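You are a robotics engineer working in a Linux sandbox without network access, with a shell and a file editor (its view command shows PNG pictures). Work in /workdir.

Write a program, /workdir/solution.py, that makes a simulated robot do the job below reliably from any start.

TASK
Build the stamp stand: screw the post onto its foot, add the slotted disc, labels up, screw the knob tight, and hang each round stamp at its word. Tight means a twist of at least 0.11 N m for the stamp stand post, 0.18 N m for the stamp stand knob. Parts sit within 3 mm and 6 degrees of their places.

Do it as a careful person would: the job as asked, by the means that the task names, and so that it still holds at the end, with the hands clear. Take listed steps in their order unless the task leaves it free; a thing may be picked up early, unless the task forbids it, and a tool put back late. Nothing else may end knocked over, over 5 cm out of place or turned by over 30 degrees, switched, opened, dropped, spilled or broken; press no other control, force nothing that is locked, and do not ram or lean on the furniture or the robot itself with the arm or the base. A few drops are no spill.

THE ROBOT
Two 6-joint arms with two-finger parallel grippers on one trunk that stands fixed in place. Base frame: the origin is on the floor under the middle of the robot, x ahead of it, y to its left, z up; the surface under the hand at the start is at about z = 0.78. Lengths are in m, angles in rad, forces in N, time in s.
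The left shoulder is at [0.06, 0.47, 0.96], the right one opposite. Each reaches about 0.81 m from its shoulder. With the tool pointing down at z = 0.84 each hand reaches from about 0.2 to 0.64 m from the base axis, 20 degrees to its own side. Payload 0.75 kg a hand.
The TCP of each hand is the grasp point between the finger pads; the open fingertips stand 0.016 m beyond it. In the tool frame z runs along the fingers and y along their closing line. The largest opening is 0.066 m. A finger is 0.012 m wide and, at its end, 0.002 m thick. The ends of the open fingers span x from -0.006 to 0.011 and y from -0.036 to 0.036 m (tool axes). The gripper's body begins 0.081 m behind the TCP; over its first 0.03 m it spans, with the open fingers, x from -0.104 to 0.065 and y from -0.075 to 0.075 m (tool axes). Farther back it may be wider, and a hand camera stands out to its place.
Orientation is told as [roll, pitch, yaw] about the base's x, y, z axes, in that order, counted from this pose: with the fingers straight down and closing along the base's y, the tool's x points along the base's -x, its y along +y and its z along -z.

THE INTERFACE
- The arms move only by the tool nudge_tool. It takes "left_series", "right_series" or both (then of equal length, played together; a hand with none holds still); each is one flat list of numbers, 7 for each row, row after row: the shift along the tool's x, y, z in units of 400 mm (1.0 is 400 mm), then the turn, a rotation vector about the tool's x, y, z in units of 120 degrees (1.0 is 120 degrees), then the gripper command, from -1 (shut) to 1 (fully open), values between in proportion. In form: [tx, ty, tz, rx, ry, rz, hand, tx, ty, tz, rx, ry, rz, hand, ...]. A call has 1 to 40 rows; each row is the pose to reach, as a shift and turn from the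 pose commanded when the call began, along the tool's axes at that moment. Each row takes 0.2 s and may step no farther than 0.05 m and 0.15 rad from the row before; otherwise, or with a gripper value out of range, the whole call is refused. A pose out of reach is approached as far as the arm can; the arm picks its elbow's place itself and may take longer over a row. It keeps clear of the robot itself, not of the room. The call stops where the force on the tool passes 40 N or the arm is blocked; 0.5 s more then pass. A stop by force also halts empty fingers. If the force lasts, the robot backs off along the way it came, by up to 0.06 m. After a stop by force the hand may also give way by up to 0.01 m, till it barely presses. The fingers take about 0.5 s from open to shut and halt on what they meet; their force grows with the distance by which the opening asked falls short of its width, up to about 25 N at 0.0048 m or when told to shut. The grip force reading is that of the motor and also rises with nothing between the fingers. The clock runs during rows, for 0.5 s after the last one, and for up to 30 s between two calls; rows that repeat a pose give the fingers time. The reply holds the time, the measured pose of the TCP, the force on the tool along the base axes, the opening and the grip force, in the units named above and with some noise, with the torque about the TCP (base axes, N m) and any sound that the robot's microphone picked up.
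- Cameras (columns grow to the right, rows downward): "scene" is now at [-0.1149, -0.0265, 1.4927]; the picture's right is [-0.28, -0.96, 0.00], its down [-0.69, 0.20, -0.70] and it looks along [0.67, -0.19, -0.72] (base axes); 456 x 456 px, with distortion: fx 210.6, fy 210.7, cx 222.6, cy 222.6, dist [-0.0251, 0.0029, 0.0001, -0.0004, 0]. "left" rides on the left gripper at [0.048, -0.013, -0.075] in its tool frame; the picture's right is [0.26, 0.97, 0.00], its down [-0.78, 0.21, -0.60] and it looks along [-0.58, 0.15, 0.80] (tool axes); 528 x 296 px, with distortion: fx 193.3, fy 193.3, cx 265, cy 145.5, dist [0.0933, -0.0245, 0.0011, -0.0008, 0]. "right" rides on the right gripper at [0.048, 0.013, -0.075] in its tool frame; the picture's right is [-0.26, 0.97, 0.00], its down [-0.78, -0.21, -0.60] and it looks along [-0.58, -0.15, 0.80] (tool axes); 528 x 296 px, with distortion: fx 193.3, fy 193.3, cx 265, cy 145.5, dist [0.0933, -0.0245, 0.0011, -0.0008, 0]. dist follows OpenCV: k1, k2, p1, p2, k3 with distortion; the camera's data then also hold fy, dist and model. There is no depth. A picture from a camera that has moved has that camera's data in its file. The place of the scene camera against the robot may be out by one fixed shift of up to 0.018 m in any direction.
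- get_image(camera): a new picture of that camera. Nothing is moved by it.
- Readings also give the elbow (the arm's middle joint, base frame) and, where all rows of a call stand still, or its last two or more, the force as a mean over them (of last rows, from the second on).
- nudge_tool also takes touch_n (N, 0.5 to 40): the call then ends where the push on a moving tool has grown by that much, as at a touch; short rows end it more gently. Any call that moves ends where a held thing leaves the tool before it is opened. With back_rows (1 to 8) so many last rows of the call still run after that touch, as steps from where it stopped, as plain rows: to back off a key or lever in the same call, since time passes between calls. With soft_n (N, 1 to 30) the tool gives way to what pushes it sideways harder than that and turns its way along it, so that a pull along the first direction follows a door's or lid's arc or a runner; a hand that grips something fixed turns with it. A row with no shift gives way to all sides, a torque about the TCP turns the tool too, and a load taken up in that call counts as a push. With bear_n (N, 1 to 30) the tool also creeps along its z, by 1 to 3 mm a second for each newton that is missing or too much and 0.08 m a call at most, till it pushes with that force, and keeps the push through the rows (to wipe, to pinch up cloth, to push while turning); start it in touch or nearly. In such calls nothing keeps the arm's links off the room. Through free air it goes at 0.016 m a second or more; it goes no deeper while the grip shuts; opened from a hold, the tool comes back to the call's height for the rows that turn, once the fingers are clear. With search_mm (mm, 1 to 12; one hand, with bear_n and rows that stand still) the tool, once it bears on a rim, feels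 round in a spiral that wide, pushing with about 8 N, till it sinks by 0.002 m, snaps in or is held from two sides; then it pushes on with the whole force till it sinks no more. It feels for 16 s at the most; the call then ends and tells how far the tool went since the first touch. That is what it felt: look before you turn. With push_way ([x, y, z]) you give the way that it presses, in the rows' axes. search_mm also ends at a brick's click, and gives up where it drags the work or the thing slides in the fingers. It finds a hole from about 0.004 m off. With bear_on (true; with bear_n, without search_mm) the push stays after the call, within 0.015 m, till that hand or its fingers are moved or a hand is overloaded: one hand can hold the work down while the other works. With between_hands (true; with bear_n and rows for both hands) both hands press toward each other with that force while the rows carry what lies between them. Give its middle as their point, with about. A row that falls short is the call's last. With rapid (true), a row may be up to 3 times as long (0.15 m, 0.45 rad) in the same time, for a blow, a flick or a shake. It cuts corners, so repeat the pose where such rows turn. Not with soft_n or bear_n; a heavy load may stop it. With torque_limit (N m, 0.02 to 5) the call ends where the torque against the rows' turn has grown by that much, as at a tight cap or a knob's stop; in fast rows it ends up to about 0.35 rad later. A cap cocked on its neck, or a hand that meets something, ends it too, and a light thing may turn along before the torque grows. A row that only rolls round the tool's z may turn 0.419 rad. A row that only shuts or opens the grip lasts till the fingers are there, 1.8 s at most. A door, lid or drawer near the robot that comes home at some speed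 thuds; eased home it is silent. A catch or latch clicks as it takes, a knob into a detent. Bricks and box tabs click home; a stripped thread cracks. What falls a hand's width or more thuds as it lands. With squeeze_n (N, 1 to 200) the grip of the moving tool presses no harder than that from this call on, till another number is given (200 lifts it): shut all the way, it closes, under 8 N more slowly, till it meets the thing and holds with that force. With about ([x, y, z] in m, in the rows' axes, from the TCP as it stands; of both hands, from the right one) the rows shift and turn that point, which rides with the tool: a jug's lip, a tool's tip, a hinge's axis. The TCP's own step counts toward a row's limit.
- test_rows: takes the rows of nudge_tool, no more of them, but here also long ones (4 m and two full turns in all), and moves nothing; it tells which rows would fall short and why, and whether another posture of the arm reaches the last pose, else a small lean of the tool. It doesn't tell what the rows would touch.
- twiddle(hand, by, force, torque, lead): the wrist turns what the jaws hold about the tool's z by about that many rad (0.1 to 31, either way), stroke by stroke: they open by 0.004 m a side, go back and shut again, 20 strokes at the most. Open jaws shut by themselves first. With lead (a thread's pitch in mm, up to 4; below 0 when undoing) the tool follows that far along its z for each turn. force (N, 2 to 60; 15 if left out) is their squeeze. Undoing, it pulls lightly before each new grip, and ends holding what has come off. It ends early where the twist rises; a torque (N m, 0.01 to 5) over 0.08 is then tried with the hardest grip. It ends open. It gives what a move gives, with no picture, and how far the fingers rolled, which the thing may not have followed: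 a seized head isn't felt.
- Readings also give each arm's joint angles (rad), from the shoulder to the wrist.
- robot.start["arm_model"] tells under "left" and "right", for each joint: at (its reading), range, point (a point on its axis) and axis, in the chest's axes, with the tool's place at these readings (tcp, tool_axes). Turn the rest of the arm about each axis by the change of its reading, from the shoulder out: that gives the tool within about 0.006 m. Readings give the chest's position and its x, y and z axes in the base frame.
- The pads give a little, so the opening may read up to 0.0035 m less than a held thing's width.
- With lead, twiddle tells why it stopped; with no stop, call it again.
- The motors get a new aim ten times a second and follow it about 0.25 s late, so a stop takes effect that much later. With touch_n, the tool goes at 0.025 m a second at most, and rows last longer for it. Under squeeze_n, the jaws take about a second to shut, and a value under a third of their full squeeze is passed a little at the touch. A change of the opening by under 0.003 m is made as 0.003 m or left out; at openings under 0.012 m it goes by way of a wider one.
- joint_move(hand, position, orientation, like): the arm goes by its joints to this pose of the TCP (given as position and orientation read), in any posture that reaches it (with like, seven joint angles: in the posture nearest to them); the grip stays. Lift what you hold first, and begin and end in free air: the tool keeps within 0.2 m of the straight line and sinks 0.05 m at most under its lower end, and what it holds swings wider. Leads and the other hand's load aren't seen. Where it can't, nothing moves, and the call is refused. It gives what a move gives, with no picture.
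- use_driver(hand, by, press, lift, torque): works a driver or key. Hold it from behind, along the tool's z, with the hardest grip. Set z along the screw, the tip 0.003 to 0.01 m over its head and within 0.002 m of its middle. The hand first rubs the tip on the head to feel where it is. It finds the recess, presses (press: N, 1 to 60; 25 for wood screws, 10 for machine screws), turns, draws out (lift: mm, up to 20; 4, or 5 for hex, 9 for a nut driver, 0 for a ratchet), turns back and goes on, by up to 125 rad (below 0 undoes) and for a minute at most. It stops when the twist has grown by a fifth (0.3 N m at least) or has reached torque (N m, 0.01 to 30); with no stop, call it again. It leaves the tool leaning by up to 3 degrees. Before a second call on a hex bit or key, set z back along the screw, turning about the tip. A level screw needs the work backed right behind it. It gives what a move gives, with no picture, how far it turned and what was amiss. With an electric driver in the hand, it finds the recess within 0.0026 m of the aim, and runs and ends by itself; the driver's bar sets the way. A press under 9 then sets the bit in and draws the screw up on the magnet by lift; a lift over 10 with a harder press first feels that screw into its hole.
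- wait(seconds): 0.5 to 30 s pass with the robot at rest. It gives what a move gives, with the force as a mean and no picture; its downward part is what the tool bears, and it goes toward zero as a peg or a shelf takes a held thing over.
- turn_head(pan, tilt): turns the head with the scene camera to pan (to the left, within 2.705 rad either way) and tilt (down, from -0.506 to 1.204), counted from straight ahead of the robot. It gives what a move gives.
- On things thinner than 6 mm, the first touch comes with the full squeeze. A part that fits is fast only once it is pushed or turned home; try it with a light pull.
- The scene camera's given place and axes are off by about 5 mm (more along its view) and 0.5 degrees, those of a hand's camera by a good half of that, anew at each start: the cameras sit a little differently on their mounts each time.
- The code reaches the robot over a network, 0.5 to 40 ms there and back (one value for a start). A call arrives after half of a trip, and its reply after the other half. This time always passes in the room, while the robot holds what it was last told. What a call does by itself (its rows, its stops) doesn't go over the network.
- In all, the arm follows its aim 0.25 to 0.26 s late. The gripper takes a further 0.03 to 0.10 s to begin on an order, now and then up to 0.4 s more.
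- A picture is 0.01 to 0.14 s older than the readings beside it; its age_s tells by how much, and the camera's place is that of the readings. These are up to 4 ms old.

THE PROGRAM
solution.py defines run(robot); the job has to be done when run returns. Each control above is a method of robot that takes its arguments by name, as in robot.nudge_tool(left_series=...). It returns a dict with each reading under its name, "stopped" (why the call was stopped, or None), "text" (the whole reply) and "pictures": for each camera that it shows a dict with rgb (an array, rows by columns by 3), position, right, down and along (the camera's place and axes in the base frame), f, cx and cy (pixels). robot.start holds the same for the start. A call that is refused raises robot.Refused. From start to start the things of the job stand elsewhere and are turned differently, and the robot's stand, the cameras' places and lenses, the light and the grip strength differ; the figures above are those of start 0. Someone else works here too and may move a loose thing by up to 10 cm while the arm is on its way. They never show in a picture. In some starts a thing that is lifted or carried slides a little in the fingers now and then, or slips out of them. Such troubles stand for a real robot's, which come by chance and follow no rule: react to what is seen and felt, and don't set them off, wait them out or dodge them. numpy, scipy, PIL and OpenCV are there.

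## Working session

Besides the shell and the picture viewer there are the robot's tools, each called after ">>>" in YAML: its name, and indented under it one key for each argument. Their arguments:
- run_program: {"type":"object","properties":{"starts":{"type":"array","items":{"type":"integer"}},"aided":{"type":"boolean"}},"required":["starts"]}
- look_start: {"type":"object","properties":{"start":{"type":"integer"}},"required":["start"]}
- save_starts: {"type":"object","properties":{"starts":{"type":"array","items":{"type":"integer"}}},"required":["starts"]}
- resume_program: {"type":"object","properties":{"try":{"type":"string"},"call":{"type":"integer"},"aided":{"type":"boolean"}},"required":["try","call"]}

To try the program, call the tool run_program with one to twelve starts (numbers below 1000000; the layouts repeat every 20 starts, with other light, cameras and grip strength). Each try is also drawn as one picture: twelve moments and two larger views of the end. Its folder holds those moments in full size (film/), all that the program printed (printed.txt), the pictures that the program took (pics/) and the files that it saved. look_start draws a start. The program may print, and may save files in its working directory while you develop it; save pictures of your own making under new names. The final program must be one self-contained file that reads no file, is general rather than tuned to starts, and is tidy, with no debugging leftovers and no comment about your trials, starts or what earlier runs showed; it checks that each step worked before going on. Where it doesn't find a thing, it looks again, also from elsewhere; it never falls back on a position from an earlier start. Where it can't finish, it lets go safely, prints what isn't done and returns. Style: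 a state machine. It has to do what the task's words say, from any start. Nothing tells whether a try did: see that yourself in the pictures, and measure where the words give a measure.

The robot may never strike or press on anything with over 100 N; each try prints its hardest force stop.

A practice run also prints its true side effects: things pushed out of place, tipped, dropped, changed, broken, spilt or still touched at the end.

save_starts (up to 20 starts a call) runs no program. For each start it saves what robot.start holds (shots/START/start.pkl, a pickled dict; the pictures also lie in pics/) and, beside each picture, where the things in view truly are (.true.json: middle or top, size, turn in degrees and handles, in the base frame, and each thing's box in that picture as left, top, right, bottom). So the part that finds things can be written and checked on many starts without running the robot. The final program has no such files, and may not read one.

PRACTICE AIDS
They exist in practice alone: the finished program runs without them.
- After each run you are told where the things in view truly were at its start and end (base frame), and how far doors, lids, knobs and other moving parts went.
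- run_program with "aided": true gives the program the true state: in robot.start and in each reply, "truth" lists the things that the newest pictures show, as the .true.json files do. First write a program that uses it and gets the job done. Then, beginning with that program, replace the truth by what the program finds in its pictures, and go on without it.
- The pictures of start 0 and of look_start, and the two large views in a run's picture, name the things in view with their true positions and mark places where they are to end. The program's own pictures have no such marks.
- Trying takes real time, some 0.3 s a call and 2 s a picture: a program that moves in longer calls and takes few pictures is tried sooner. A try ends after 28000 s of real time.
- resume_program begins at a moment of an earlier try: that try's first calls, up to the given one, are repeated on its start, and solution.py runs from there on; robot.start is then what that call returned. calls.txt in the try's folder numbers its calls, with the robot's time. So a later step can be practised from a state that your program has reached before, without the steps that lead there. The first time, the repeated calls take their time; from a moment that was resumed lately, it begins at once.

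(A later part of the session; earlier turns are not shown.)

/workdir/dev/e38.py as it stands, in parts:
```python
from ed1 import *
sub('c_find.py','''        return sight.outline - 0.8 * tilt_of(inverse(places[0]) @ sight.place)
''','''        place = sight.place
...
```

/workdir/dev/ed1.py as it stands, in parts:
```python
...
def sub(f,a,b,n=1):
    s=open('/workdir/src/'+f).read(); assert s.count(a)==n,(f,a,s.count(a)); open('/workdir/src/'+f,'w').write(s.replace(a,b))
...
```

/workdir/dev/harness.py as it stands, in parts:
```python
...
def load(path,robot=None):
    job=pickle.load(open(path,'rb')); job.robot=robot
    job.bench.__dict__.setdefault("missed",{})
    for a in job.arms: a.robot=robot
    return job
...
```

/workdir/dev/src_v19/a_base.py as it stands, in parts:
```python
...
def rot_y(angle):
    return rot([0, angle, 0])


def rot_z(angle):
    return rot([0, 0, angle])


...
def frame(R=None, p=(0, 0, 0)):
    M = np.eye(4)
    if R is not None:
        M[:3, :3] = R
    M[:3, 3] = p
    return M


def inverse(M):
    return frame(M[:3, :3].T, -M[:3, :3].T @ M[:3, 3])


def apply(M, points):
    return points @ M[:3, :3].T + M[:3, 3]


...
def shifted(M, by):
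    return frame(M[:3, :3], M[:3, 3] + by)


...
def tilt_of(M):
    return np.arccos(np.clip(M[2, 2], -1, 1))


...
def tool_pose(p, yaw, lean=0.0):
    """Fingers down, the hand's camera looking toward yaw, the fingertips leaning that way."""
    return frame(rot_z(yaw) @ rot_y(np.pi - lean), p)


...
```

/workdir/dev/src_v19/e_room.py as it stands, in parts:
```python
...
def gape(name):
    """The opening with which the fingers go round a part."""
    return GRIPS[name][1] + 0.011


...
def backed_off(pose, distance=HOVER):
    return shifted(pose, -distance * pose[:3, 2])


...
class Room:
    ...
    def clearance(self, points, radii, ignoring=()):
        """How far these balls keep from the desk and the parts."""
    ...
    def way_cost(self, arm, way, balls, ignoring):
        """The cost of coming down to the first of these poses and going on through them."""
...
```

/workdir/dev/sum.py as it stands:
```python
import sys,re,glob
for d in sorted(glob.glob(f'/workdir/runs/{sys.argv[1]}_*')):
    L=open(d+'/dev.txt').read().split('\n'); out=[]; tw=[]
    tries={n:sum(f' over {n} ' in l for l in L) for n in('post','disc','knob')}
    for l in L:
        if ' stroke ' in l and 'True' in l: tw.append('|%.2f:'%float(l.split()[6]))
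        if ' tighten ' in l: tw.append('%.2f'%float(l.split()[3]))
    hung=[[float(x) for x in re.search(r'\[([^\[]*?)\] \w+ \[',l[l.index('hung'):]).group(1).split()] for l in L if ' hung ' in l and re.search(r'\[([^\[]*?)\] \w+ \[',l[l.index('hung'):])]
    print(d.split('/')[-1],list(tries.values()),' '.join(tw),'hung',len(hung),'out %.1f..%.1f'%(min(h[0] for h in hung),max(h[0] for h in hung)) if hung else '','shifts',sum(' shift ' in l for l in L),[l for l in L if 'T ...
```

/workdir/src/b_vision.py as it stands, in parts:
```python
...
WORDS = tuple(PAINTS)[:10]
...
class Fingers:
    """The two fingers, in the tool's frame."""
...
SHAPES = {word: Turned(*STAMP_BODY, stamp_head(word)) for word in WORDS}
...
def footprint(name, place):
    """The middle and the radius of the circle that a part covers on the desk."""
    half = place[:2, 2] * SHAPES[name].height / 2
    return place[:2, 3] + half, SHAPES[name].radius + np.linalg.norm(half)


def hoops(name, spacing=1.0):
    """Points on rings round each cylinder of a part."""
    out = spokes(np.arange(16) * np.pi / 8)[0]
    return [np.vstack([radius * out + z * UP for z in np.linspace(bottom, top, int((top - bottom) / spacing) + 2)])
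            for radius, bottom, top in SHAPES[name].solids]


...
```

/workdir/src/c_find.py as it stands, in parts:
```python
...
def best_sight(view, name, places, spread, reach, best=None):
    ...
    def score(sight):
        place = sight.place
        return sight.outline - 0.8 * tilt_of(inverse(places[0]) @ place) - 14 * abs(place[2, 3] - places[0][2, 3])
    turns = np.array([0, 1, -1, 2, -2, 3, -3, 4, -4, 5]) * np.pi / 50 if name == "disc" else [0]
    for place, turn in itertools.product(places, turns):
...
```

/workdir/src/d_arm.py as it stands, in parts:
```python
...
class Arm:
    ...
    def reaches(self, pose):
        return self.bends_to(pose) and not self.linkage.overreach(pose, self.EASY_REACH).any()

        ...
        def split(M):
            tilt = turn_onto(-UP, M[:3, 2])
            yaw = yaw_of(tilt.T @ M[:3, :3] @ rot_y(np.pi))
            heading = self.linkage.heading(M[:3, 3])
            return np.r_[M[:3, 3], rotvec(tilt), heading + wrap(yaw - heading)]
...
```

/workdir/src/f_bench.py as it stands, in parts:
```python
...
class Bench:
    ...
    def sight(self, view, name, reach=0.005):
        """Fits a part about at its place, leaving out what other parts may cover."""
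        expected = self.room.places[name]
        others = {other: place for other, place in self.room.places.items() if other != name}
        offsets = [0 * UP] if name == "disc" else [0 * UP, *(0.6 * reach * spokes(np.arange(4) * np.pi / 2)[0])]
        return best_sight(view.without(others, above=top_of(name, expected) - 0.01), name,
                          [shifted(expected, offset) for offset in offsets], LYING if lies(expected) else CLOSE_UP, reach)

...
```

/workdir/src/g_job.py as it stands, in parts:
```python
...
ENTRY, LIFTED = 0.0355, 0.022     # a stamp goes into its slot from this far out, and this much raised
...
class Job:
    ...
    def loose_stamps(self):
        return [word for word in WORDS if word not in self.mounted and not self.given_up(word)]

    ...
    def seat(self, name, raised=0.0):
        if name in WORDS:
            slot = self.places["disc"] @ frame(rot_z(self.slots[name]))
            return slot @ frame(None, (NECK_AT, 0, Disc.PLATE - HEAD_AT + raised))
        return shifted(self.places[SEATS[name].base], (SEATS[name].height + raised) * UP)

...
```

```bash
cd /workdir/dev; cat > e39.py <<'EOF'
from ed1 import *
sub('c_find.py','''        place = sight.place
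        return sight.outline - 0.8 * tilt_of(inverse(places[0]) @ place) - 14 * abs(place[2, 3] - places[0][2, 3])
''','''        change = inverse(places[0]) @ sight.place
        return sight.outline - 0.8 * tilt_of(change) - 14 * abs(change[2, 3]) * (view.held == name)
''')
EOF
python3 e39.py
cat > m30.py <<'EOF'
"which grasp families reach a part that has fallen"
from harness import *
from g_job import *
import glob
rng=np.random.default_rng(0)
def lying(name,xy,az):
    s=SHAPES[name].solids; r,b,t=s[-1] if name in WORDS else s[0]; slope=np.arctan2(s[0][0]-r,t-s[0][2])
    M=frame(rot_z(az)@rot_y(np.pi/2+slope),[*xy,DESK_Z+r])@frame(None,-(t+b)/2*UP)
    return shifted(M,np.r_[xy-footprint(name,M)[0],0])
def pose_for(place,height,phi,lean,flip,depth=.005):
    "lean 90 = tool square to the part"
    R=tool_pose((0,0,0),phi,lean)[:3,:3]@(rot_z(np.pi) if flip else np.eye(3))
    return place@frame(R,height*UP-R@np.array([.003,0,Fingers.TIP-depth]))
def ok(room,arm,name,pose,op):
    hand=hand_balls(op)
    if apply(pose,hand[:,:3])[:,2].min()<DESK_Z+.0015 or not arm.reaches(pose): return False
    return room.way_cost(arm,[backed_off(pose),pose],hand,(name,))<8
HB={}
_hb=hand_balls
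def hand_balls(o): 
    if o not in HB: HB[o]=_hb(o)
    return HB[o]
R=np.radians
def families(name):
    h={'post':.068,'knob':.009}.get(name,.06); op=gape(name); F={}
    F['0 now']=[(h,0,R(l),f,op,.005) for l,f in((42,0),(52,0),(62,0),(72,0),(42,1),(52,1),(62,1))]
    F['1 +phi']=[(h,R(p),R(l),f,op,.004) for l,f in((42,0),(52,0),(62,0),(72,0),(42,1),(52,1),(62,1)) for p in(-15,15)]
    F['2 anylean']=[(h,R(p),R(l),f,op,.004) for l in(90,75,105,120,60,135,45) for f in(0,1) for p in(0,-15,15)]
    h2,op2={'post':(.1,.018)}.get(name,(.034,.018))
    F['3 thin']=[] if name=='knob' else [(h2,R(p),R(l),f,op2,.004) for l in(90,65,115,45,135) for f in(0,1) for p in(0,-15,15,-30,30,-45,45)]
    return F
out=[]
for run in sorted(glob.glob('/workdir/runs/019_start10[0-35689]')+glob.glob('/workdir/runs/016_start[67]*')):
    S=sorted(glob.glob(run+'/state_*PLACE_POST.pkl'))[:1]*3+sorted(glob.glob(run+'/state_*PLACE_KNOB.pkl'))[:1]+sorted(glob.glob(run+'/state_*HANG*.pkl'))[:10]
    for f in S:
        job=load(f); room=job.room
        if 'HANG' in f:
            if not job.loose_stamps(): continue
            name=sorted(job.loose_stamps(),key=job.distance)[0]; end=shifted(job.seat(name),ENTRY*job.seat(name)[:3,0])
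        else: name='post' if 'POST' in f else 'knob'; end=job.places['foot']
        if name not in job.places: continue
        start=job.places.pop(name)
        for k in range(200):
            share=rng.choice([0,0,rng.uniform(),rng.uniform(),1]); xy=start[:2,3]+share*(end-start)[:2,3]+rng.normal(0,.035,2)
            place=lying(name,xy,rng.uniform(0,7)); pts=apply(place,np.vstack(hoops(name,.01)))
            if pts[:,0].min()>.22 and pts[:,0].max()<room.back+.04 and room.clearance(pts,np.zeros(len(pts)))>.001: break
        else: continue
        bare=copy.deepcopy(room); bare.places={n:p for n,p in room.places.items() if n in job.mounted or n=='foot'}
        row=[]
        for rm in(room,bare):
            row.append(next((k for k,F in families(name).items() if any(ok(rm,arm,name,pose_for(place,h,p,l,fl,d),op) for h,p,l,fl,op,d in F for arm in job.arms)),'none'))
        out.append((name if name in('post','knob') else 'stamp',*row)); print(f[14:60],name,xy,'%.3f'%np.linalg.norm(xy-job.places['foot'][:2,3]),row,flush=True)
for k in('post','knob','stamp'):
    for i in(1,2): print(k,'full bare'.split()[i-1],sorted(collections.Counter(o[i] for o in out if o[0]==k).items()))
EOF
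time python3 m30.py > m30.txt; tail -6 m30.txt
```

```text
post full [('0 now', 19), ('2 anylean', 17), ('3 thin', 6), ('none', 6)]
post bare [('0 now', 38), ('2 anylean', 10)]
knob full [('0 now', 12), ('1 +phi', 1), ('2 anylean', 2), ('none', 1)]
knob bare [('0 now', 15), ('1 +phi', 1)]
stamp full [('0 now', 40), ('2 anylean', 40), ('3 thin', 34), ('none', 46)]
stamp bare [('0 now', 59), ('2 anylean', 46), ('3 thin', 35), ('none', 20)]
real	0m16.513s
user	0m16.210s
sys	0m0.133s
```

>>> run_program:
  starts: [106,110,107,111,112,113,114,115,116,117]
  aided: true

```text
start 106: the program ran to its end; ended at 999 s after 564 calls; force stops 0; side effects: none; picture: runs/020_start106/film.png
truly, at the start (base frame, m): stamp stand foot middle [0.324, -0.165, 0.797], turned -92.0 degrees; slotted disc middle [0.397, -0.429, 0.79], turned 172.0 degrees; void stamp middle [0.355, -0.022, 0.814], turned -116.0 degrees; rush stamp middle [0.376, -0.273, 0.814], turned -132.0 degrees; due stamp middle [0.376, 0.081, 0.814], turned -109.0 degrees; posted stamp middle [0.243, -0.274, 0.814], turned -102.0 degrees; sent stamp middle [0.433, -0.05, 0.814], turned 109.0 degrees; copy stamp middle [0.461, -0.205, 0.814], turned -26.0 degrees; audit stamp middle [0.272, 0.084, 0.814], turned -114.0 degrees; draft stamp middle [0.308, -0.286, 0.814], turned -135.0 degrees; final stamp middle [0.297, -0.037, 0.814], turned -78.0 degrees; credit stamp middle [0.257, 0.026, 0.814], turned 47.0 degrees; stamp stand post middle [0.444, 0.13, 0.838], turned -127.0 degrees; stamp stand knob middle [0.342, 0.198, 0.789], turned -111.0 degrees; rubber stamp middle [0.54, -0.34, 0.817], turned -90.0 degrees; rubber stamp middle [0.54, -0.26, 0.817], turned -94.0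 degrees
truly, at the end (base frame, m): stamp stand foot middle [0.324, -0.166, 0.797], turned -92.0 degrees; slotted disc middle [0.324, -0.166, 0.897], turned -160.0 degrees; void stamp middle [0.302, -0.104, 0.876], turned -102.0 degrees; rush stamp middle [0.27, -0.128, 0.876], turned 60.0 degrees; due stamp middle [0.258, -0.167, 0.876], turned -67.0 degrees; posted stamp middle [0.271, -0.206, 0.876], turned -151.0 degrees; sent stamp middle [0.307, -0.23, 0.876], turned 74.0 degrees; copy stamp middle [0.347, -0.229, 0.876], turned 130.0 degrees; audit stamp middle [0.38, -0.203, 0.876], turned -148.0 degrees; draft stamp middle [0.391, -0.164, 0.876], turned -39.0 degrees; final stamp middle [0.377, -0.125, 0.876], turned -76.0 degrees; credit stamp middle [0.344, -0.102, 0.876], turned -20.0 degrees; stamp stand post middle [0.324, -0.166, 0.86], turned -148.0 degrees; stamp stand knob middle [0.324, -0.166, 0.916], turned 150.0 degrees; blunt pencil middle [0.522, -0.503, 0.784], turned -92.0 degrees; postal scale tare key middle [0.502, 0.505, 0.81], slid to -0.0 (shut 0.0, open 0.002)
truly, parts that move: seal embosser lever turns from 0 (shut) to 50 (open) degrees: -0 at the start, -0 to -0 on the way, -0 at the end; badge slot punch lever turns from 0 (shut) to 50 (open) degrees: -0 at the start, -0 to -0 on the way, -0 at the end; postal scale tare key slides from 0 (shut) to 2 (open) mm: -0 at the start, -0 to -0 on the way, -0 at the end
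PLACE_POST: the post has slipped from the grip
The stamp stand is built.

start 110: the program ran to its end; ended at 903 s after 545 calls; force stops 0; side effects: none; picture: runs/020_start110/film.png
truly, at the start (base frame, m): stamp stand foot middle [0.358, -0.236, 0.797], turned 121.0 degrees; slotted disc middle [0.348, -0.519, 0.79], turned 48.0 degrees; void stamp middle [0.343, -0.079, 0.814], turned -139.0 degrees; rush stamp middle [0.379, -0.35, 0.814], turned -100.0 degrees; due stamp middle [0.437, -0.028, 0.814], turned -98.0 degrees; posted stamp middle [0.271, -0.353, 0.814], turned 117.0 degrees; sent stamp middle [0.466, -0.143, 0.814], turned -79.0 degrees; copy stamp middle [0.468, -0.322, 0.814], turned -102.0 degrees; audit stamp middle [0.287, -0.005, 0.814], turned -103.0 degrees; draft stamp middle [0.25, -0.267, 0.814], turned -89.0 degrees; final stamp middle [0.27, -0.065, 0.814], turned 137.0 degrees; credit stamp middle [0.401, -0.081, 0.814], turned -1.0 degrees; stamp stand post middle [0.457, 0.088, 0.838], turned -72.0 degrees; stamp stand knob middle [0.321, 0.093, 0.789], turned -108.0 degrees; postal scale tare key middle [0.502, 0.455, 0.81], slid to -0.0 (shut 0.0, open 0.002); postal scale middle [0.58, 0.51, 0.799], turned -90.0 degrees
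truly, at the end (base frame, m): stamp stand foot middle [0.357, -0.236, 0.797], turned 122.0 degrees; slotted disc middle [0.357, -0.237, 0.897], turned 102.0 degrees; void stamp middle [0.422, -0.224, 0.876], turned 141.0 degrees; rush stamp middle [0.403, -0.187, 0.876], turned -156.0 degrees; due stamp middle [0.364, -0.171, 0.876], turned -133.0 degrees; posted stamp middle [0.324, -0.179, 0.876], turned -179.0 degrees; sent stamp middle [0.296, -0.211, 0.876], turned -40.0 degrees; copy stamp middle [0.292, -0.251, 0.876], turned -94.0 degrees; audit stamp middle [0.312, -0.286, 0.876], turned -12.0 degrees; draft stamp middle [0.351, -0.304, 0.876], turned 166.0 degrees; final stamp middle [0.39, -0.295, 0.876], turned 87.0 degrees; credit stamp middle [0.418, -0.265, 0.876], turned -111.0 degrees; stamp stand post middle [0.357, -0.236, 0.86], turned -128.0 degrees; stamp stand knob middle [0.357, -0.236, 0.916], turned 59.0 degrees; postal scale tare key middle [0.502, 0.455, 0.81], slid to -0.0 (shut 0.0, open 0.002); blunt pencil middle [0.522, -0.553, 0.784], turned -92.0 degrees
truly, parts that move: postal scale tare key slides from 0 (shut) to 2 (open) mm: -0 at the start, -0 to -0 on the way, -0 at the end; seal embosser lever turns from 0 (shut) to 50 (open) degrees: -0 at the start, -0 to -0 on the way, -0 at the end; badge slot punch lever turns from 0 (shut) to 50 (open) degrees: -0 at the start, -0 to -0 on the way, -0 at the end
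PLACE_POST: the post has swung in the fingers
The stamp stand is built.

start 107: the program ran to its end; ended at 819 s after 495 calls; force stops 0; side effects: none; picture: runs/020_start107/film.png
truly, at the start (base frame, m): stamp stand foot middle [0.453, -0.173, 0.797], turned -134.0 degrees; slotted disc middle [0.384, -0.527, 0.79], turned -85.0 degrees; void stamp middle [0.321, -0.065, 0.814], turned -72.0 degrees; rush stamp middle [0.391, -0.356, 0.814], turned -62.0 degrees; due stamp middle [0.516, 0.099, 0.814], turned 34.0 degrees; posted stamp middle [0.446, -0.405, 0.814], turned -1.0 degrees; sent stamp middle [0.411, -0.059, 0.814], turned 14.0 degrees; copy stamp middle [0.514, -0.307, 0.814], turned 15.0 degrees; audit stamp middle [0.408, 0.1, 0.814], turned -85.0 degrees; draft stamp middle [0.333, -0.215, 0.814], turned -65.0 degrees; final stamp middle [0.3, -0.124, 0.814], turned 107.0 degrees; credit stamp middle [0.296, 0.022, 0.814], turned -98.0 degrees; stamp stand post middle [0.458, 0.13, 0.838], turned -52.0 degrees; stamp stand knob middle [0.317, 0.123, 0.789], turned 43.0 degrees; seal embosser lever middle [0.659, 0.01, 0.899], turned to -0.0 degrees (shut 0.0, open 50.0); seal embosser middle [0.645, 0.01, 0.824], turned -90.0 degrees
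truly, at the end (base frame, m): stamp stand foot middle [0.452, -0.173, 0.797], turned -133.0 degrees; slotted disc middle [0.452, -0.173, 0.897], turned -29.0 degrees; void stamp middle [0.421, -0.232, 0.876], turned 129.0 degrees; rush stamp middle [0.46, -0.239, 0.876], turned -127.0 degrees; due stamp middle [0.498, -0.221, 0.876], turned 68.0 degrees; posted stamp middle [0.518, -0.186, 0.876], turned 51.0 degrees; sent stamp middle [0.513, -0.144, 0.876], turned 105.0 degrees; copy stamp middle [0.485, -0.115, 0.876], turned -24.0 degrees; audit stamp middle [0.445, -0.107, 0.876], turned -114.0 degrees; draft stamp middle [0.407, -0.124, 0.876], turned -122.0 degrees; final stamp middle [0.387, -0.16, 0.876], turned 141.0 degrees; credit stamp middle [0.392, -0.201, 0.876], turned -33.0 degrees; stamp stand post middle [0.452, -0.173, 0.86], turned -88.0 degrees; stamp stand knob middle [0.452, -0.173, 0.916], turned 44.0 degrees; postal scale tare key middle [0.552, 0.505, 0.81], slid to -0.0 (shut 0.0, open 0.002); blunt pencil middle [0.572, -0.503, 0.784], turned -92.0 degrees
truly, parts that move: seal embosser lever turns from 0 (shut) to 50 (open) degrees: -0 at the start, -0 to -0 on the way, -0 at the end; badge slot punch lever turns from 0 (shut) to 50 (open) degrees: -0 at the start, -0 to -0 on the way, -0 at the end; postal scale tare key slides from 0 (shut) to 2 (open) mm: -0 at the start, -0 to -0 on the way, -0 at the end
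The stamp stand is built.

start 111: the program ran to its end; ended at 839 s after 522 calls; force stops 0; side effects: none; picture: runs/020_start111/film.png
truly, at the start (base frame, m): stamp stand foot middle [0.423, -0.162, 0.797], turned 100.0 degrees; slotted disc middle [0.375, -0.518, 0.79], turned 117.0 degrees; void stamp middle [0.255, -0.144, 0.814], turned -31.0 degrees; rush stamp middle [0.418, -0.258, 0.814], turned -98.0 degrees; due stamp middle [0.363, -0.027, 0.814], turned -8.0 degrees; posted stamp middle [0.28, -0.35, 0.814], turned -6.0 degrees; sent stamp middle [0.455, -0.013, 0.814], turned -136.0 degrees; copy stamp middle [0.404, -0.345, 0.814], turned -98.0 degrees; audit stamp middle [0.245, -0.024, 0.814], turned 4.0 degrees; draft stamp middle [0.347, -0.299, 0.814], turned 174.0 degrees; final stamp middle [0.308, -0.072, 0.814], turned 80.0 degrees; credit stamp middle [0.251, 0.029, 0.814], turned -91.0 degrees; stamp stand post middle [0.292, 0.076, 0.838], turned -79.0 degrees; stamp stand knob middle [0.355, 0.09, 0.789], turned -62.0 degrees; seal embosser lever middle [0.609, 0.01, 0.899], turned to -0.0 degrees (shut 0.0, open 50.0); seal embosser middle [0.595, 0.01, 0.824], turned -90.0 degrees
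truly, at the end (base frame, m): stamp stand foot middle [0.423, -0.162, 0.797], turned 100.0 degrees; slotted disc middle [0.423, -0.161, 0.897], turned 144.0 degrees; void stamp middle [0.462, -0.107, 0.876], turned -78.0 degrees; rush stamp middle [0.422, -0.095, 0.876], turned 127.0 degrees; due stamp middle [0.383, -0.107, 0.876], turned 75.0 degrees; posted stamp middle [0.36, -0.14, 0.876], turned 59.0 degrees; sent stamp middle [0.359, -0.182, 0.876], turned 73.0 degrees; copy stamp middle [0.384, -0.215, 0.876], turned 160.0 degrees; audit stamp middle [0.424, -0.227, 0.876], turned -76.0 degrees; draft stamp middle [0.463, -0.215, 0.876], turned 50.0 degrees; final stamp middle [0.487, -0.181, 0.876], turned 26.0 degrees; credit stamp middle [0.486, -0.14, 0.876], turned -75.0 degrees; stamp stand post middle [0.423, -0.162, 0.86], turned -106.0 degrees; stamp stand knob middle [0.423, -0.162, 0.916], turned -96.0 degrees; blunt pencil middle [0.522, -0.503, 0.784], turned -92.0 degrees; postal scale tare key middle [0.502, 0.505, 0.81], slid to -0.0 (shut 0.0, open 0.002)
truly, parts that move: seal embosser lever turns from 0 (shut) to 50 (open) degrees: -0 at the start, -0 to -0 on the way, -0 at the end; postal scale tare key slides from 0 (shut) to 2 (open) mm: -0 at the start, -0 to -0 on the way, -0 at the end; badge slot punch lever turns from 0 (shut) to 50 (open) degrees: -0 at the start, -0 to -0 on the way, -0 at the end
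The stamp stand is built.

start 112: the program ran to its end; ended at 823 s after 493 calls; force stops 0; side effects: none; picture: runs/020_start112/film.png
truly, at the start (base frame, m): stamp stand foot middle [0.366, -0.201, 0.797], turned 107.0 degrees; slotted disc middle [0.364, -0.493, 0.79], turned -138.0 degrees; void stamp middle [0.401, -0.077, 0.814], turned 22.0 degrees; rush stamp middle [0.388, -0.323, 0.814], turned -73.0 degrees; due stamp middle [0.43, 0.07, 0.814], turned -51.0 degrees; posted stamp middle [0.284, -0.326, 0.814], turned -89.0 degrees; sent stamp middle [0.42, -0.023, 0.814], turned -84.0 degrees; copy stamp middle [0.454, -0.34, 0.814], turned -102.0 degrees; audit stamp middle [0.303, 0.082, 0.814], turned -27.0 degrees; draft stamp middle [0.329, -0.323, 0.814], turned -84.0 degrees; final stamp middle [0.251, -0.033, 0.814], turned -99.0 degrees; credit stamp middle [0.3, -0.023, 0.814], turned 13.0 degrees; stamp stand post middle [0.358, -0.019, 0.838], turned -91.0 degrees; stamp stand knob middle [0.43, 0.194, 0.789], turned -11.0 degrees; seal embosser lever middle [0.609, 0.01, 0.899], turned to -0.0 degrees (shut 0.0, open 50.0); badge slot punch lever middle [0.619, -0.14, 0.893], turned to -0.0 degrees (shut 0.0, open 50.0)
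truly, at the end (base frame, m): stamp stand foot middle [0.365, -0.201, 0.797], turned 104.0 degrees; slotted disc middle [0.366, -0.201, 0.897], turned -102.0 degrees; void stamp middle [0.301, -0.186, 0.876], turned 127.0 degrees; rush stamp middle [0.304, -0.228, 0.876], turned -173.0 degrees; due stamp middle [0.333, -0.259, 0.876], turned -159.0 degrees; posted stamp middle [0.372, -0.267, 0.876], turned 166.0 degrees; sent stamp middle [0.411, -0.25, 0.876], turned 17.0 degrees; copy stamp middle [0.431, -0.215, 0.876], turned 169.0 degrees; audit stamp middle [0.426, -0.174, 0.876], turned -9.0 degrees; draft stamp middle [0.4, -0.142, 0.876], turned -83.0 degrees; final stamp middle [0.358, -0.135, 0.876], turned -147.0 degrees; credit stamp middle [0.321, -0.151, 0.876], turned 47.0 degrees; stamp stand knob middle [0.365, -0.201, 0.916], turned 29.0 degrees; blunt pencil middle [0.522, -0.503, 0.784], turned -92.0 degrees; postal scale tare key middle [0.502, 0.505, 0.81], slid to -0.0 (shut 0.0, open 0.002); blunt pencil middle [0.546, -0.503, 0.784], turned -91.0 degrees
truly, parts that move: seal embosser lever turns from 0 (shut) to 50 (open) degrees: -0 at the start, -0 to -0 on the way, -0 at the end; badge slot punch lever turns from 0 (shut) to 50 (open) degrees: -0 at the start, -0 to -0 on the way, -0 at the end; postal scale tare key slides from 0 (shut) to 2 (open) mm: -0 at the start, -0 to -0 on the way, -0 at the end
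The stamp stand is built.

start 113: the program ran to its end; ended at 893 s after 562 calls; force stops 0; side effects: none; picture: runs/020_start113/film.png
truly, at the start (base frame, m): stamp stand foot middle [0.455, -0.229, 0.797], turned -147.0 degrees; slotted disc middle [0.403, -0.575, 0.79], turned 60.0 degrees; void stamp middle [0.345, -0.086, 0.814], turned -104.0 degrees; rush stamp middle [0.441, -0.375, 0.814], turned -98.0 degrees; due stamp middle [0.436, -0.104, 0.814], turned -115.0 degrees; posted stamp middle [0.318, -0.355, 0.814], turned -79.0 degrees; sent stamp middle [0.48, -0.017, 0.814], turned 176.0 degrees; copy stamp middle [0.51, -0.388, 0.814], turned -86.0 degrees; audit stamp middle [0.313, -0.03, 0.814], turned -125.0 degrees; draft stamp middle [0.386, -0.37, 0.814], turned -84.0 degrees; final stamp middle [0.309, -0.164, 0.814], turned 35.0 degrees; credit stamp middle [0.415, -0.042, 0.814], turned 132.0 degrees; stamp stand post middle [0.393, 0.073, 0.838], turned -90.0 degrees; stamp stand knob middle [0.384, 0.125, 0.789], turned 47.0 degrees; rubber stamp middle [0.59, -0.39, 0.817], turned -90.0 degrees; rubber stamp middle [0.59, -0.31, 0.817], turned -94.0 degrees
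truly, at the end (base frame, m): stamp stand foot middle [0.454, -0.23, 0.797], turned -147.0 degrees; slotted disc middle [0.454, -0.23, 0.897], turned 104.0 degrees; void stamp middle [0.519, -0.213, 0.876], turned -69.0 degrees; rush stamp middle [0.497, -0.179, 0.876], turned -79.0 degrees; due stamp middle [0.46, -0.163, 0.876], turned -121.0 degrees; posted stamp middle [0.419, -0.174, 0.876], turned 57.0 degrees; sent stamp middle [0.393, -0.204, 0.876], turned -148.0 degrees; copy stamp middle [0.389, -0.246, 0.876], turned 13.0 degrees; audit stamp middle [0.413, -0.281, 0.876], turned 114.0 degrees; draft stamp middle [0.451, -0.296, 0.876], turned 178.0 degrees; final stamp middle [0.491, -0.286, 0.876], turned -38.0 degrees; credit stamp middle [0.517, -0.255, 0.876], turned 136.0 degrees; stamp stand post middle [0.454, -0.23, 0.86], turned -118.0 degrees; stamp stand knob middle [0.454, -0.23, 0.916], turned 1.0 degrees; postal scale tare key middle [0.552, 0.455, 0.81], slid to -0.0 (shut 0.0, open 0.002); blunt pencil middle [0.572, -0.553, 0.784], turned -92.0 degrees
truly, parts that move: seal embosser lever turns from 0 (shut) to 50 (open) degrees: -0 at the start, -0 to -0 on the way, -0 at the end; badge slot punch lever turns from 0 (shut) to 50 (open) degrees: -0 at the start, -0 to -0 on the way, -0 at the end; postal scale tare key slides from 0 (shut) to 2 (open) mm: -0 at the start, -0 to -0 on the way, -0 at the end
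PLACE_KNOB: the knob is not where it was
The stamp stand is built.

start 114: the program ran to its end; ended at 836 s after 515 calls; force stops 0; side effects: none; picture: runs/020_start114/film.png
truly, at the start (base frame, m): stamp stand foot middle [0.312, -0.305, 0.797], turned 1.0 degrees; slotted disc middle [0.361, -0.564, 0.79], turned -38.0 degrees; void stamp middle [0.365, -0.18, 0.814], turned -69.0 degrees; rush stamp middle [0.437, -0.301, 0.814], turned -121.0 degrees; due stamp middle [0.4, -0.05, 0.814], turned -85.0 degrees; posted stamp middle [0.258, -0.404, 0.814], turned -108.0 degrees; sent stamp middle [0.449, -0.105, 0.814], turned -68.0 degrees; copy stamp middle [0.437, -0.367, 0.814], turned -93.0 degrees; audit stamp middle [0.259, -0.031, 0.814], turned -173.0 degrees; draft stamp middle [0.312, -0.397, 0.814], turned -68.0 degrees; final stamp middle [0.264, -0.13, 0.814], turned -42.0 degrees; credit stamp middle [0.336, -0.076, 0.814], turned -112.0 degrees; stamp stand post middle [0.467, 0.041, 0.838], turned -61.0 degrees; stamp stand knob middle [0.301, 0.028, 0.789], turned 73.0 degrees; seal embosser lever middle [0.609, -0.09, 0.899], turned to -0.0 degrees (shut 0.0, open 50.0); rubber stamp middle [0.54, -0.36, 0.817], turned -94.0 degrees
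truly, at the end (base frame, m): stamp stand foot middle [0.311, -0.305, 0.797], turned 1.0 degrees; slotted disc middle [0.311, -0.306, 0.897], turned 8.0 degrees; void stamp middle [0.32, -0.371, 0.876], turned 132.0 degrees; rush stamp middle [0.358, -0.354, 0.876], turned 42.0 degrees; due stamp middle [0.377, -0.317, 0.876], turned -65.0 degrees; posted stamp middle [0.371, -0.276, 0.876], turned -140.0 degrees; sent stamp middle [0.343, -0.247, 0.876], turned -132.0 degrees; copy stamp middle [0.302, -0.239, 0.876], turned 56.0 degrees; audit stamp middle [0.266, -0.257, 0.876], turned -177.0 degrees; draft stamp middle [0.246, -0.293, 0.876], turned 5.0 degrees; final stamp middle [0.252, -0.335, 0.876], turned 144.0 degrees; credit stamp middle [0.281, -0.364, 0.876], turned 143.0 degrees; stamp stand knob middle [0.311, -0.305, 0.916], turned 96.0 degrees; postal scale tare key middle [0.502, 0.405, 0.81], slid to -0.0 (shut 0.0, open 0.002); rubber stamp middle [0.54, -0.44, 0.817], turned -90.0 degrees; rubber stamp middle [0.54, -0.36, 0.817], turned -94.0 degrees
truly, parts that move: seal embosser lever turns from 0 (shut) to 50 (open) degrees: -0 at the start, -0 to -0 on the way, -0 at the end; badge slot punch lever turns from 0 (shut) to 50 (open) degrees: -0 at the start, -0 to -0 on the way, -0 at the end; postal scale tare key slides from 0 (shut) to 2 (open) mm: -0 at the start, -0 to -0 on the way, -0 at the end
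The stamp stand is built.

start 115: the program ran to its end; ended at 806 s after 498 calls; force stops 0; side effects: none; picture: runs/020_start115/film.png
truly, at the start (base frame, m): stamp stand foot middle [0.323, -0.177, 0.797], turned -95.0 degrees; slotted disc middle [0.367, -0.459, 0.79], turned -39.0 degrees; void stamp middle [0.323, -0.067, 0.814], turned 109.0 degrees; rush stamp middle [0.459, -0.184, 0.814], turned -93.0 degrees; due stamp middle [0.39, -0.078, 0.814], turned 112.0 degrees; posted stamp middle [0.263, -0.306, 0.814], turned -142.0 degrees; sent stamp middle [0.334, -0.006, 0.814], turned -92.0 degrees; copy stamp middle [0.397, -0.305, 0.814], turned -53.0 degrees; audit stamp middle [0.271, 0.083, 0.814], turned -158.0 degrees; draft stamp middle [0.423, -0.246, 0.814], turned 161.0 degrees; final stamp middle [0.259, 0.007, 0.814], turned -73.0 degrees; credit stamp middle [0.343, 0.077, 0.814], turned -4.0 degrees; stamp stand post middle [0.385, 0.02, 0.838], turned -126.0 degrees; stamp stand knob middle [0.395, 0.21, 0.789], turned 58.0 degrees; rubber stamp middle [0.54, -0.34, 0.817], turned -90.0 degrees; seal embosser lever middle [0.609, 0.01, 0.899], turned to -0.0 degrees (shut 0.0, open 50.0)
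truly, at the end (base frame, m): stamp stand foot middle [0.323, -0.177, 0.797], turned -95.0 degrees; slotted disc middle [0.323, -0.177, 0.897], turned 6.0 degrees; void stamp middle [0.332, -0.243, 0.876], turned -28.0 degrees; rush stamp middle [0.369, -0.226, 0.876], turned 104.0 degrees; due stamp middle [0.388, -0.191, 0.876], turned 58.0 degrees; posted stamp middle [0.384, -0.149, 0.876], turned -122.0 degrees; sent stamp middle [0.357, -0.12, 0.876], turned -162.0 degrees; copy stamp middle [0.315, -0.111, 0.876], turned -54.0 degrees; audit stamp middle [0.278, -0.129, 0.876], turned -155.0 degrees; draft stamp middle [0.258, -0.163, 0.876], turned -158.0 degrees; final stamp middle [0.263, -0.206, 0.876], turned 125.0 degrees; credit stamp middle [0.292, -0.235, 0.876], turned -126.0 degrees; stamp stand post middle [0.323, -0.177, 0.86], turned -150.0 degrees; stamp stand knob middle [0.323, -0.177, 0.916], turned 9.0 degrees; blunt pencil middle [0.522, -0.503, 0.784], turned -92.0 degrees; postal scale tare key middle [0.502, 0.505, 0.81], slid to -0.0 (shut 0.0, open 0.002)
truly, parts that move: seal embosser lever turns from 0 (shut) to 50 (open) degrees: -0 at the start, -0 to -0 on the way, -0 at the end; badge slot punch lever turns from 0 (shut) to 50 (open) degrees: -0 at the start, -0 to -0 on the way, -0 at the end; postal scale tare key slides from 0 (shut) to 2 (open) mm: -0 at the start, -0 to -0 on the way, -0 at the end
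The stamp stand is built.

start 116: the program ran to its end; ended at 902 s after 578 calls; force stops 0; side effects: none; picture: runs/020_start116/film.png
truly, at the start (base frame, m): stamp stand foot middle [0.458, -0.152, 0.797], turned 163.0 degrees; slotted disc middle [0.449, -0.477, 0.79], turned -88.0 degrees; void stamp middle [0.314, -0.146, 0.814], turned -125.0 degrees; rush stamp middle [0.432, -0.318, 0.814], turned -102.0 degrees; due stamp middle [0.454, 0.095, 0.814], turned -138.0 degrees; posted stamp middle [0.318, -0.319, 0.814], turned -93.0 degrees; sent stamp middle [0.488, -0.025, 0.814], turned -118.0 degrees; copy stamp middle [0.519, -0.265, 0.814], turned -85.0 degrees; audit stamp middle [0.302, -0.034, 0.814], turned -65.0 degrees; draft stamp middle [0.336, -0.221, 0.814], turned 53.0 degrees; final stamp middle [0.405, -0.035, 0.814], turned 158.0 degrees; credit stamp middle [0.385, 0.023, 0.814], turned 154.0 degrees; stamp stand post middle [0.443, 0.145, 0.838], turned -77.0 degrees; stamp stand knob middle [0.301, 0.132, 0.789], turned -113.0 degrees; seal embosser lever middle [0.659, 0.01, 0.899], turned to -0.0 degrees (shut 0.0, open 50.0); seal embosser middle [0.645, 0.01, 0.824], turned -90.0 degrees
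truly, at the end (base frame, m): stamp stand foot middle [0.457, -0.153, 0.797], turned 164.0 degrees; slotted disc middle [0.458, -0.153, 0.897], turned -60.0 degrees; void stamp middle [0.4, -0.186, 0.876], turned 28.0 degrees; rush stamp middle [0.432, -0.215, 0.876], turned 151.0 degrees; due stamp middle [0.472, -0.218, 0.876], turned 169.0 degrees; posted stamp middle [0.507, -0.198, 0.876], turned 163.0 degrees; sent stamp middle [0.524, -0.161, 0.876], turned -86.0 degrees; copy stamp middle [0.515, -0.119, 0.876], turned -131.0 degrees; audit stamp middle [0.486, -0.092, 0.876], turned -128.0 degrees; draft stamp middle [0.444, -0.087, 0.876], turned 72.0 degrees; final stamp middle [0.408, -0.108, 0.876], turned -178.0 degrees; credit stamp middle [0.391, -0.146, 0.876], turned -157.0 degrees; stamp stand post middle [0.457, -0.153, 0.86], turned -133.0 degrees; stamp stand knob middle [0.457, -0.153, 0.916], turned -171.0 degrees; postal scale tare key middle [0.552, 0.505, 0.81], slid to -0.0 (shut 0.0, open 0.002); blunt pencil middle [0.572, -0.503, 0.784], turned -92.0 degrees
truly, parts that move: seal embosser lever turns from 0 (shut) to 50 (open) degrees: -0 at the start, -0 to -0 on the way, -0 at the end; badge slot punch lever turns from 0 (shut) to 50 (open) degrees: -0 at the start, -0 to -0 on the way, -0 at the end; postal scale tare key slides from 0 (shut) to 2 (open) mm: -0 at the start, -0 to -0 on the way, -0 at the end
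The stamp stand is built.

start 117: the program ran to its end; ended at 900 s after 582 calls; force stops 0; side effects: none; picture: runs/020_start117/film.png
truly, at the start (base frame, m): stamp stand foot middle [0.361, -0.183, 0.797], turned -164.0 degrees; slotted disc middle [0.34, -0.482, 0.79], turned -13.0 degrees; void stamp middle [0.377, -0.062, 0.814], turned 89.0 degrees; rush stamp middle [0.409, -0.328, 0.814], turned -92.0 degrees; due stamp middle [0.354, 0.067, 0.814], turned 111.0 degrees; posted stamp middle [0.242, -0.32, 0.814], turned 87.0 degrees; sent stamp middle [0.452, -0.036, 0.814], turned 80.0 degrees; copy stamp middle [0.458, -0.305, 0.814], turned -62.0 degrees; audit stamp middle [0.244, 0.015, 0.814], turned -9.0 degrees; draft stamp middle [0.33, -0.339, 0.814], turned -70.0 degrees; final stamp middle [0.292, -0.036, 0.814], turned 176.0 degrees; credit stamp middle [0.417, 0.048, 0.814], turned 175.0 degrees; stamp stand post middle [0.44, 0.13, 0.838], turned -59.0 degrees; stamp stand knob middle [0.367, 0.124, 0.789], turned 55.0 degrees; seal embosser lever middle [0.609, 0.01, 0.899], turned to -0.0 degrees (shut 0.0, open 50.0); seal embosser middle [0.595, 0.01, 0.824], turned -90.0 degrees
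truly, at the end (base frame, m): stamp stand foot middle [0.359, -0.182, 0.797], turned -163.0 degrees; slotted disc middle [0.359, -0.182, 0.897], turned 22.0 degrees; void stamp middle [0.384, -0.243, 0.876], turned -29.0 degrees; rush stamp middle [0.415, -0.217, 0.876], turned -139.0 degrees; due stamp middle [0.425, -0.175, 0.876], turned 118.0 degrees; posted stamp middle [0.41, -0.139, 0.876], turned 62.0 degrees; sent stamp middle [0.374, -0.117, 0.876], turned 111.0 degrees; copy stamp middle [0.333, -0.12, 0.876], turned -47.0 degrees; audit stamp middle [0.303, -0.146, 0.876], turned -9.0 degrees; draft stamp middle [0.293, -0.186, 0.876], turned 46.0 degrees; final stamp middle [0.308, -0.225, 0.876], turned -49.0 degrees; credit stamp middle [0.344, -0.246, 0.876], turned 84.0 degrees; stamp stand post middle [0.359, -0.182, 0.86], turned -44.0 degrees; stamp stand knob middle [0.359, -0.182, 0.916], turned -176.0 degrees; blunt pencil middle [0.522, -0.503, 0.784], turned -92.0 degrees; postal scale tare key middle [0.502, 0.505, 0.81], slid to -0.0 (shut 0.0, open 0.002)
truly, parts that move: seal embosser lever turns from 0 (shut) to 50 (open) degrees: -0 at the start, -0 to -0 on the way, -0 at the end; badge slot punch lever turns from 0 (shut) to 50 (open) degrees: -0 at the start, -0 to -0 on the way, -0 at the end; postal scale tare key slides from 0 (shut) to 2 (open) mm: -0 at the start, -0 to -0 on the way, -0 at the end
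The stamp stand is built.
```

```bash
cd /workdir; python3 dev/sum.py 020 | cut -c1-330; for r in 106 110; do echo == $r; sed -n '27,75p' runs/020_start$r/dev.txt | cut -c1-170; done
```

```text
020_start106 [1, 1, 1] |-0.22: 0.14 0.09 0.19 0.12 0.16 0.26 |-0.14: 0.19 0.24 0.31 hung 10 out -1.9..-0.4 shifts 3 ['[54 119] TROUBLE the post has slipped from the grip']
020_start107 [1, 1, 1] |-0.21: 0.14 0.19 0.20 |-0.22: 0.19 0.37 hung 10 out -1.5..-0.2 shifts 2 []
020_start110 [3, 1, 1] |-0.20: 0.16 0.15 0.21 |-0.22: 0.28 0.38 hung 10 out -1.7..0.0 shifts 0 ['[83 156] TROUBLE the post has swung in the fingers']
020_start111 [1, 1, 4] |-0.09: 0.12 0.10 0.15 0.15 0.16 0.20 0.17 |-0.03: 0.20 0.24 0.21 0.27 0.35 hung 10 out -1.9..-0.1 shifts 0 []
020_start112 [1, 1, 1] |-0.16: 0.18 0.19 |-0.14: 0.25 0.34 hung 10 out -1.6..0.1 shifts 1 []
020_start113 [1, 1, 1] |-0.08: 0.13 0.14 0.13 0.18 0.24 |-0.16: 0.20 0.19 0.25 0.35 hung 10 out -1.8..0.1 shifts 1 ['[178 269] TROUBLE the knob is not where it was']
020_start114 [1, 1, 3] |-0.15: 0.18 0.19 |0.01: 0.15 0.22 0.21 0.34 hung 10 out -1.8..-0.1 shifts 1 []
020_start115 [1, 1, 1] |-0.22: 0.10 0.13 0.25 |-0.17: 0.17 0.23 0.30 hung 10 out -1.5..-0.5 shifts 1 []
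020_start116 [1, 1, 4] |-0.16: 0.16 0.20 |-0.14: 0.21 0.23 0.24 0.24 0.27 hung 10 out -1.5..0.0 shifts 2 []
020_start117 [1, 3, 1] |-0.19: 0.04 0.06 0.06 0.20 0.11 0.17 0.17 0.20 |-0.18: 0.17 0.03 0.08 0.28 0.34 hung 10 out -2.0..-0.8 shifts 2 []
== 106
[46 73] take post 2.738 42
[46 73] shift post left [0.34 0.02] 0
[49 112] locate post sup 0.47/0.49 n 77 d [ 0.8 -0.5 -0.7  5.1  1.4  0. ] at [441.5 131.3 779.3]
[51 114] locate post sup 0.64/0.68 n 77 d [-0.1  0.1  0.4  0.6  0.2 -0.1] at [441.4 131.4 779.7]
[52 115] grip post [ 0.17  0.19  0.69 -0.6   0.63  0.99] post [444, 130, 838] y-127 t0
[54 119] TROUBLE the post has slipped from the grip
[54 119] == RECOVER
[57 122] down 3 0.2731
[58 124] down 6 3.294
[62 129] == SEARCH
[71 150] stand by knob 0 False knob [342, 198, 789] y-111 t0
[71 150] stand by disc 0 False disc [397, -429, 790] y172 t0
[71 150] stand by foot 0.92415744 [ 0.32 -0.16  0.78] foot [324, -165, 797] y-92 t0
[71 150] == SEARCH
[80 178] on stand post 0 post [443, 130, 838] y-121 t0
[80 178] refind post 0.59453803 [[0.   0.   1.  ]
 [0.44 0.13 0.78]] post [443, 130, 838] y-121 t0
[89 212] closer post 0.62634355 [[0.   0.   1.  ]
 [0.44 0.13 0.78]] post [443, 130, 838] y-121 t0
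[89 212] == PLACE_POST
[89 212] take post 2.738 42
[89 212] shift post left [0.34 0.02] 0
[91 223] locate post sup 0.46/0.50 n 78 d [ 0.8 -0.5 -0.8  1.3  1.5  0. ] at [439.8 131.8 779.2]
[93 225] locate post sup 0.64/0.68 n 74 d [-0.1  0.1  0.4 -0.6  0.2 -0.3] at [439.7 131.9 779.6]
[93 225] grip post [-0.22 -0.06  0.13  0.79 -0.53  2.39] post [443, 130, 838] y-121 t0
[97 232] held post sup 0.56/0.66 n 57 d [ 0.4  0.1 -0.1 -0.9 -6.   0. ] at [338.4  20.9 820.1]
[99 236] down 3 0.2313
[100 237] down 6 2.031
[101 239] down 9 4.973
[105 242] locate post sup 0.51/0.56 n 77 d [ 1.9  1.1 -0.6 -2.5 -6.  -0. ] at [341.3  20.8 779.4]
[108 251] locate post sup 0.80/0.86 n 77 d [-1.   1.  -0.2 -0.3 -1.4  0.1] at [341.6  22.2 779.3]
[110 253] locate post sup 0.82/0.86 n 76 d [ 0.3 -0.2  0.2 -2.9 -3.6  0. ] at [341.6  21.8 779.4]
[113 257] grip post [-0.43  0.04  0.64  0.28  1.31  0.89] post [344, 20, 838] y-138 t0
[117 264] held post sup 0.85/0.92 n 57 d [0.  0.2 0.2 1.2 1.5 0. ] at [ 323.4 -161.5  826.7]
[117 264] locate foot sup 0.92/0.93 n 52 d [ 0.5  0.3 -0.   1.4  5.  -0.1] at [ 323.7 -162.6  780. ]
[125 275] glide 2 [-0.46 -0.19 -0.23]
[125 275] over post post [324, -166, 874] y-148 t0; foot [324, -165, 797] y-92 t0
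[127 277] held post sup 0.80/0.87 n 56 d [  1.1  -0.7  -0.   -9.7 -15.8   0. ] at [ 324.  -162.5  808.1]
[127 277] locate foot sup 0.93/0.94 n 48 d [-0.   0.  -0.4  6.8  3.7  0.1] at [ 323.7 -162.6  779.6]
[127 277] short -1.174 [ 0.25  0.03 -0.82] [0.7, 1.7, -1.0] post [324, -166, 866] y-149 t1; foot [324, -165, 797] y-92 t0
[129 278] held post sup 0.86/0.93 n 56 d [-0.8  0.1 -0.1  2.2 13.  -0. ] at [ 324.1 -162.7  807.1]
[129 278] locate foot sup 0.92/0.93 n 48 d [ 0.3 -0.   0.2  6.6  3.8  0.2] at [ 324.  -162.6  779.7]
[129 278] short 4.887 [ 0.08 -0.15  4.59] [-5.4, -6.5, -0.2] post [324, -165, 865] y-149 t0; foot [324, -165, 797] y-92 t0
[133 282] locate post sup 0.78/0.83 n 76 d [-0.5 -0.2  0.4 -4.5 -3.1 -0. ] at [ 323.9 -163.1  807.4]
[133 282] placed post [324, -165, 865] y-149 t0; foot [324, -165, 797] y-92 t0
[133 282] == SCREW_POST
[135 289] locate post sup 0.82/0.91 n 77 d [-0.3  0.7 -0.3  1.   2.  -0. ] at [ 323.2 -162.9  807.1]
[137 291] locate post sup 0.83/0.85 n 77 d [ 0.  -0.3 -0.2 -1.2  0.8 -0. ] at [ 323.4 -163.   807. ]
[141 299] stroke 0.41 False 2.686 0.05 [0.0, 0.0, 8.7] post [324, -165, 864] y-98 t0; foot [324, -165, 797] y-92 t0; disc [397, -429, 790] y172 t0
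== 110
[46 74] take post 1.774 32
[48 108] locate post sup 0.86/0.86 n 77 d [ 1.2  0.8  0.4 -4.8  0.3 -0.1] at [456.3  87.7 780.4]
[50 110] locate post sup 0.76/0.76 n 72 d [ 1.8  1.4 -0.7 -2.4 -0.4  0. ] at [458.1  89.1 779.7]
[55 116] grip post [ 1.06  0.28  1.6  -2.53 -0.21 -6.66] post [457, 88, 838] y-72 t0
[59 124] held post sup 0.62/0.62 n 55 d [-6.5  0.4  2.5  7.4 84.3  0. ] at [ 355.3 -238.3  835.9]
[59 124] locate foot sup 0.96/1.00 n 24 d [ 0.7 -0.5 -0.5 -2.3 -1.3  0. ] at [ 357.9 -236.6  779.5]
[71 142] glide 3 [1.96 0.93 9.54]
[71 142] over post post [357, -237, 872] y-97 t3; foot [358, -236, 797] y121 t0
[73 144] held post sup 0.75/0.76 n 52 d [-2.9 -0.3 -2.3 -1.5 39.1  0.3] at [ 357.3 -237.2  813.2]
[73 144] locate foot sup 0.96/1.00 n 26 d [ 0.6 -0.4 -0.5 -2.  -1.7 -0. ] at [ 358.5 -236.9  778.9]
[73 144] short 6.668 [-1.21 -0.36  4.9 ] [-1.1, -0.9, 11.1] post [355, -238, 872] y-97 t1; foot [358, -236, 797] y121 t0
[75 145] held post sup 0.68/0.70 n 53 d [ 0.5  0.5  0.2 11.6 11.3 -0. ] at [ 352.9 -241.4  818.5]
[75 145] locate foot sup 0.98/1.00 n 27 d [-0.   0.8  0.3 -1.4  0.2  0. ] at [ 358.4 -236.1  779.2]
[81 154] glide 1 [-0.05 -0.68 -2.14]
[81 154] over post post [355, -240, 873] y-97 t7; foot [358, -236, 797] y121 t0
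[83 156] held post sup 0.87/0.91 n 48 d [-15.5  -0.9   2.9 -19.7 206.8  -1.3] at [ 349.9 -245.5  815.8]
[83 156] TROUBLE the post has swung in the fingers
[83 156] == RECOVER
[90 167] held post sup 0.71/0.71 n 48 d [ -0.1   0.5  -0.    9.4 -10.2   0.1] at [427.   63.3 794.4]
[92 170] down 3 2.774
[96 174] locate post sup 0.84/0.84 n 61 d [-1.8 -0.5  0.1 -5.5  4.   0.1] at [457.   87.6 780.1]
[99 178] == SEARCH
[107 198] stand by knob 0 False knob [321, 93, 789] y-108 t0
[107 198] stand by disc 0 False disc [348, -519, 790] y48 t0
[107 198] stand by foot 0.88892263 [ 0.36 -0.24  0.78] foot [358, -236, 797] y121 t0
[107 198] == SEARCH
[116 226] on stand post 0 post [455, 87, 838] y-95 t0
[116 226] refind post 0.69510543 [[0.   0.   1.  ]
 [0.45 0.09 0.78]] post [455, 87, 838] y-95 t0
[116 226] == PLACE_POST
[116 226] take post 1.774 32
[119 236] locate post sup 0.79/0.79 n 77 d [ 2.1  1.   0.6 -8.   0.3  0. ] at [454.6  87.6 780.6]
[121 239] locate post sup 0.81/0.81 n 77 d [  0.2   1.2  -0.7 -10.8  11.7   0. ] at [454.8  88.7 779.9]
[122 240] grip post [-0.19 -0.17  0.34  0.09 -1.48 -2.9 ] post [455, 87, 838] y-95 t0
[126 248] held post sup 0.66/0.67 n 58 d [-0.9 -0.2 -0.6  8.3 40.8  0.9] at [ 355.5 -240.1  821.6]
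[126 248] locate foot sup 0.89/0.91 n 33 d [ 1.5 -0.8 -0.1 -0.5 -1.1  0. ] at [ 358.4 -236.6  779.2]
[131 255] glide 1 [ 0.13 -0.18 -1.16]
[131 255] over post post [355, -238, 874] y-112 t2; foot [358, -236, 797] y121 t0
[133 256] held post sup 0.72/0.74 n 58 d [-0.2  0.  -0.2  4.  34.9  0.2] at [ 358.1 -235.8  808.3]
[133 256] locate foot sup 0.86/0.89 n 36 d [-0.4  1.3 -0.1  0.6  1.8 -0. ] at [ 358.  -235.3  779.1]
[133 256] short 0.02432 [ 0.17 -0.43 -0.07] [0.6, 0.5, -0.3] post [355, -237, 868] y-112 t3; foot [358, -236, 797] y121 t0
[135 258] held post sup 0.83/0.85 n 53 d [-5.2  0.8  0.9  5.5 59.9 -2.1] at [ 357.4 -236.1  807.4]
[135 258] locate foot sup 0.90/0.93 n 36 d [ 1.8 -0.5  0.2  5.   2.   0.1] at [ 359.8 -235.6  779.3]
[135 258] short 4.558 [-2.41 -0.44  5.3 ] [6.3, 3.4, 0.0] post [356, -236, 866] y-114 t1; foot [357, -236, 798] y122 t1
[139 262] locate post sup 0.74/0.74 n 67 d [-0.8  0.4 -0.5  1.   1.6  0. ] at [ 358.9 -235.9  806.1]
[139 262] placed post [357, -236, 865] y-114 t0; foot [357, -236, 797] y122 t0
[139 262] == SCREW_POST
[141 269] locate post sup 0.74/0.85 n 77 d [-1.7  1.1  0.2  0.3 -3.   0. ] at [ 356.9 -236.1  806.4]
[143 271] locate post sup 0.82/0.90 n 77 d [ 0.4 -0.   0.6  1.5 -4.   0. ] at [ 357.2 -235.9  807. ]
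```

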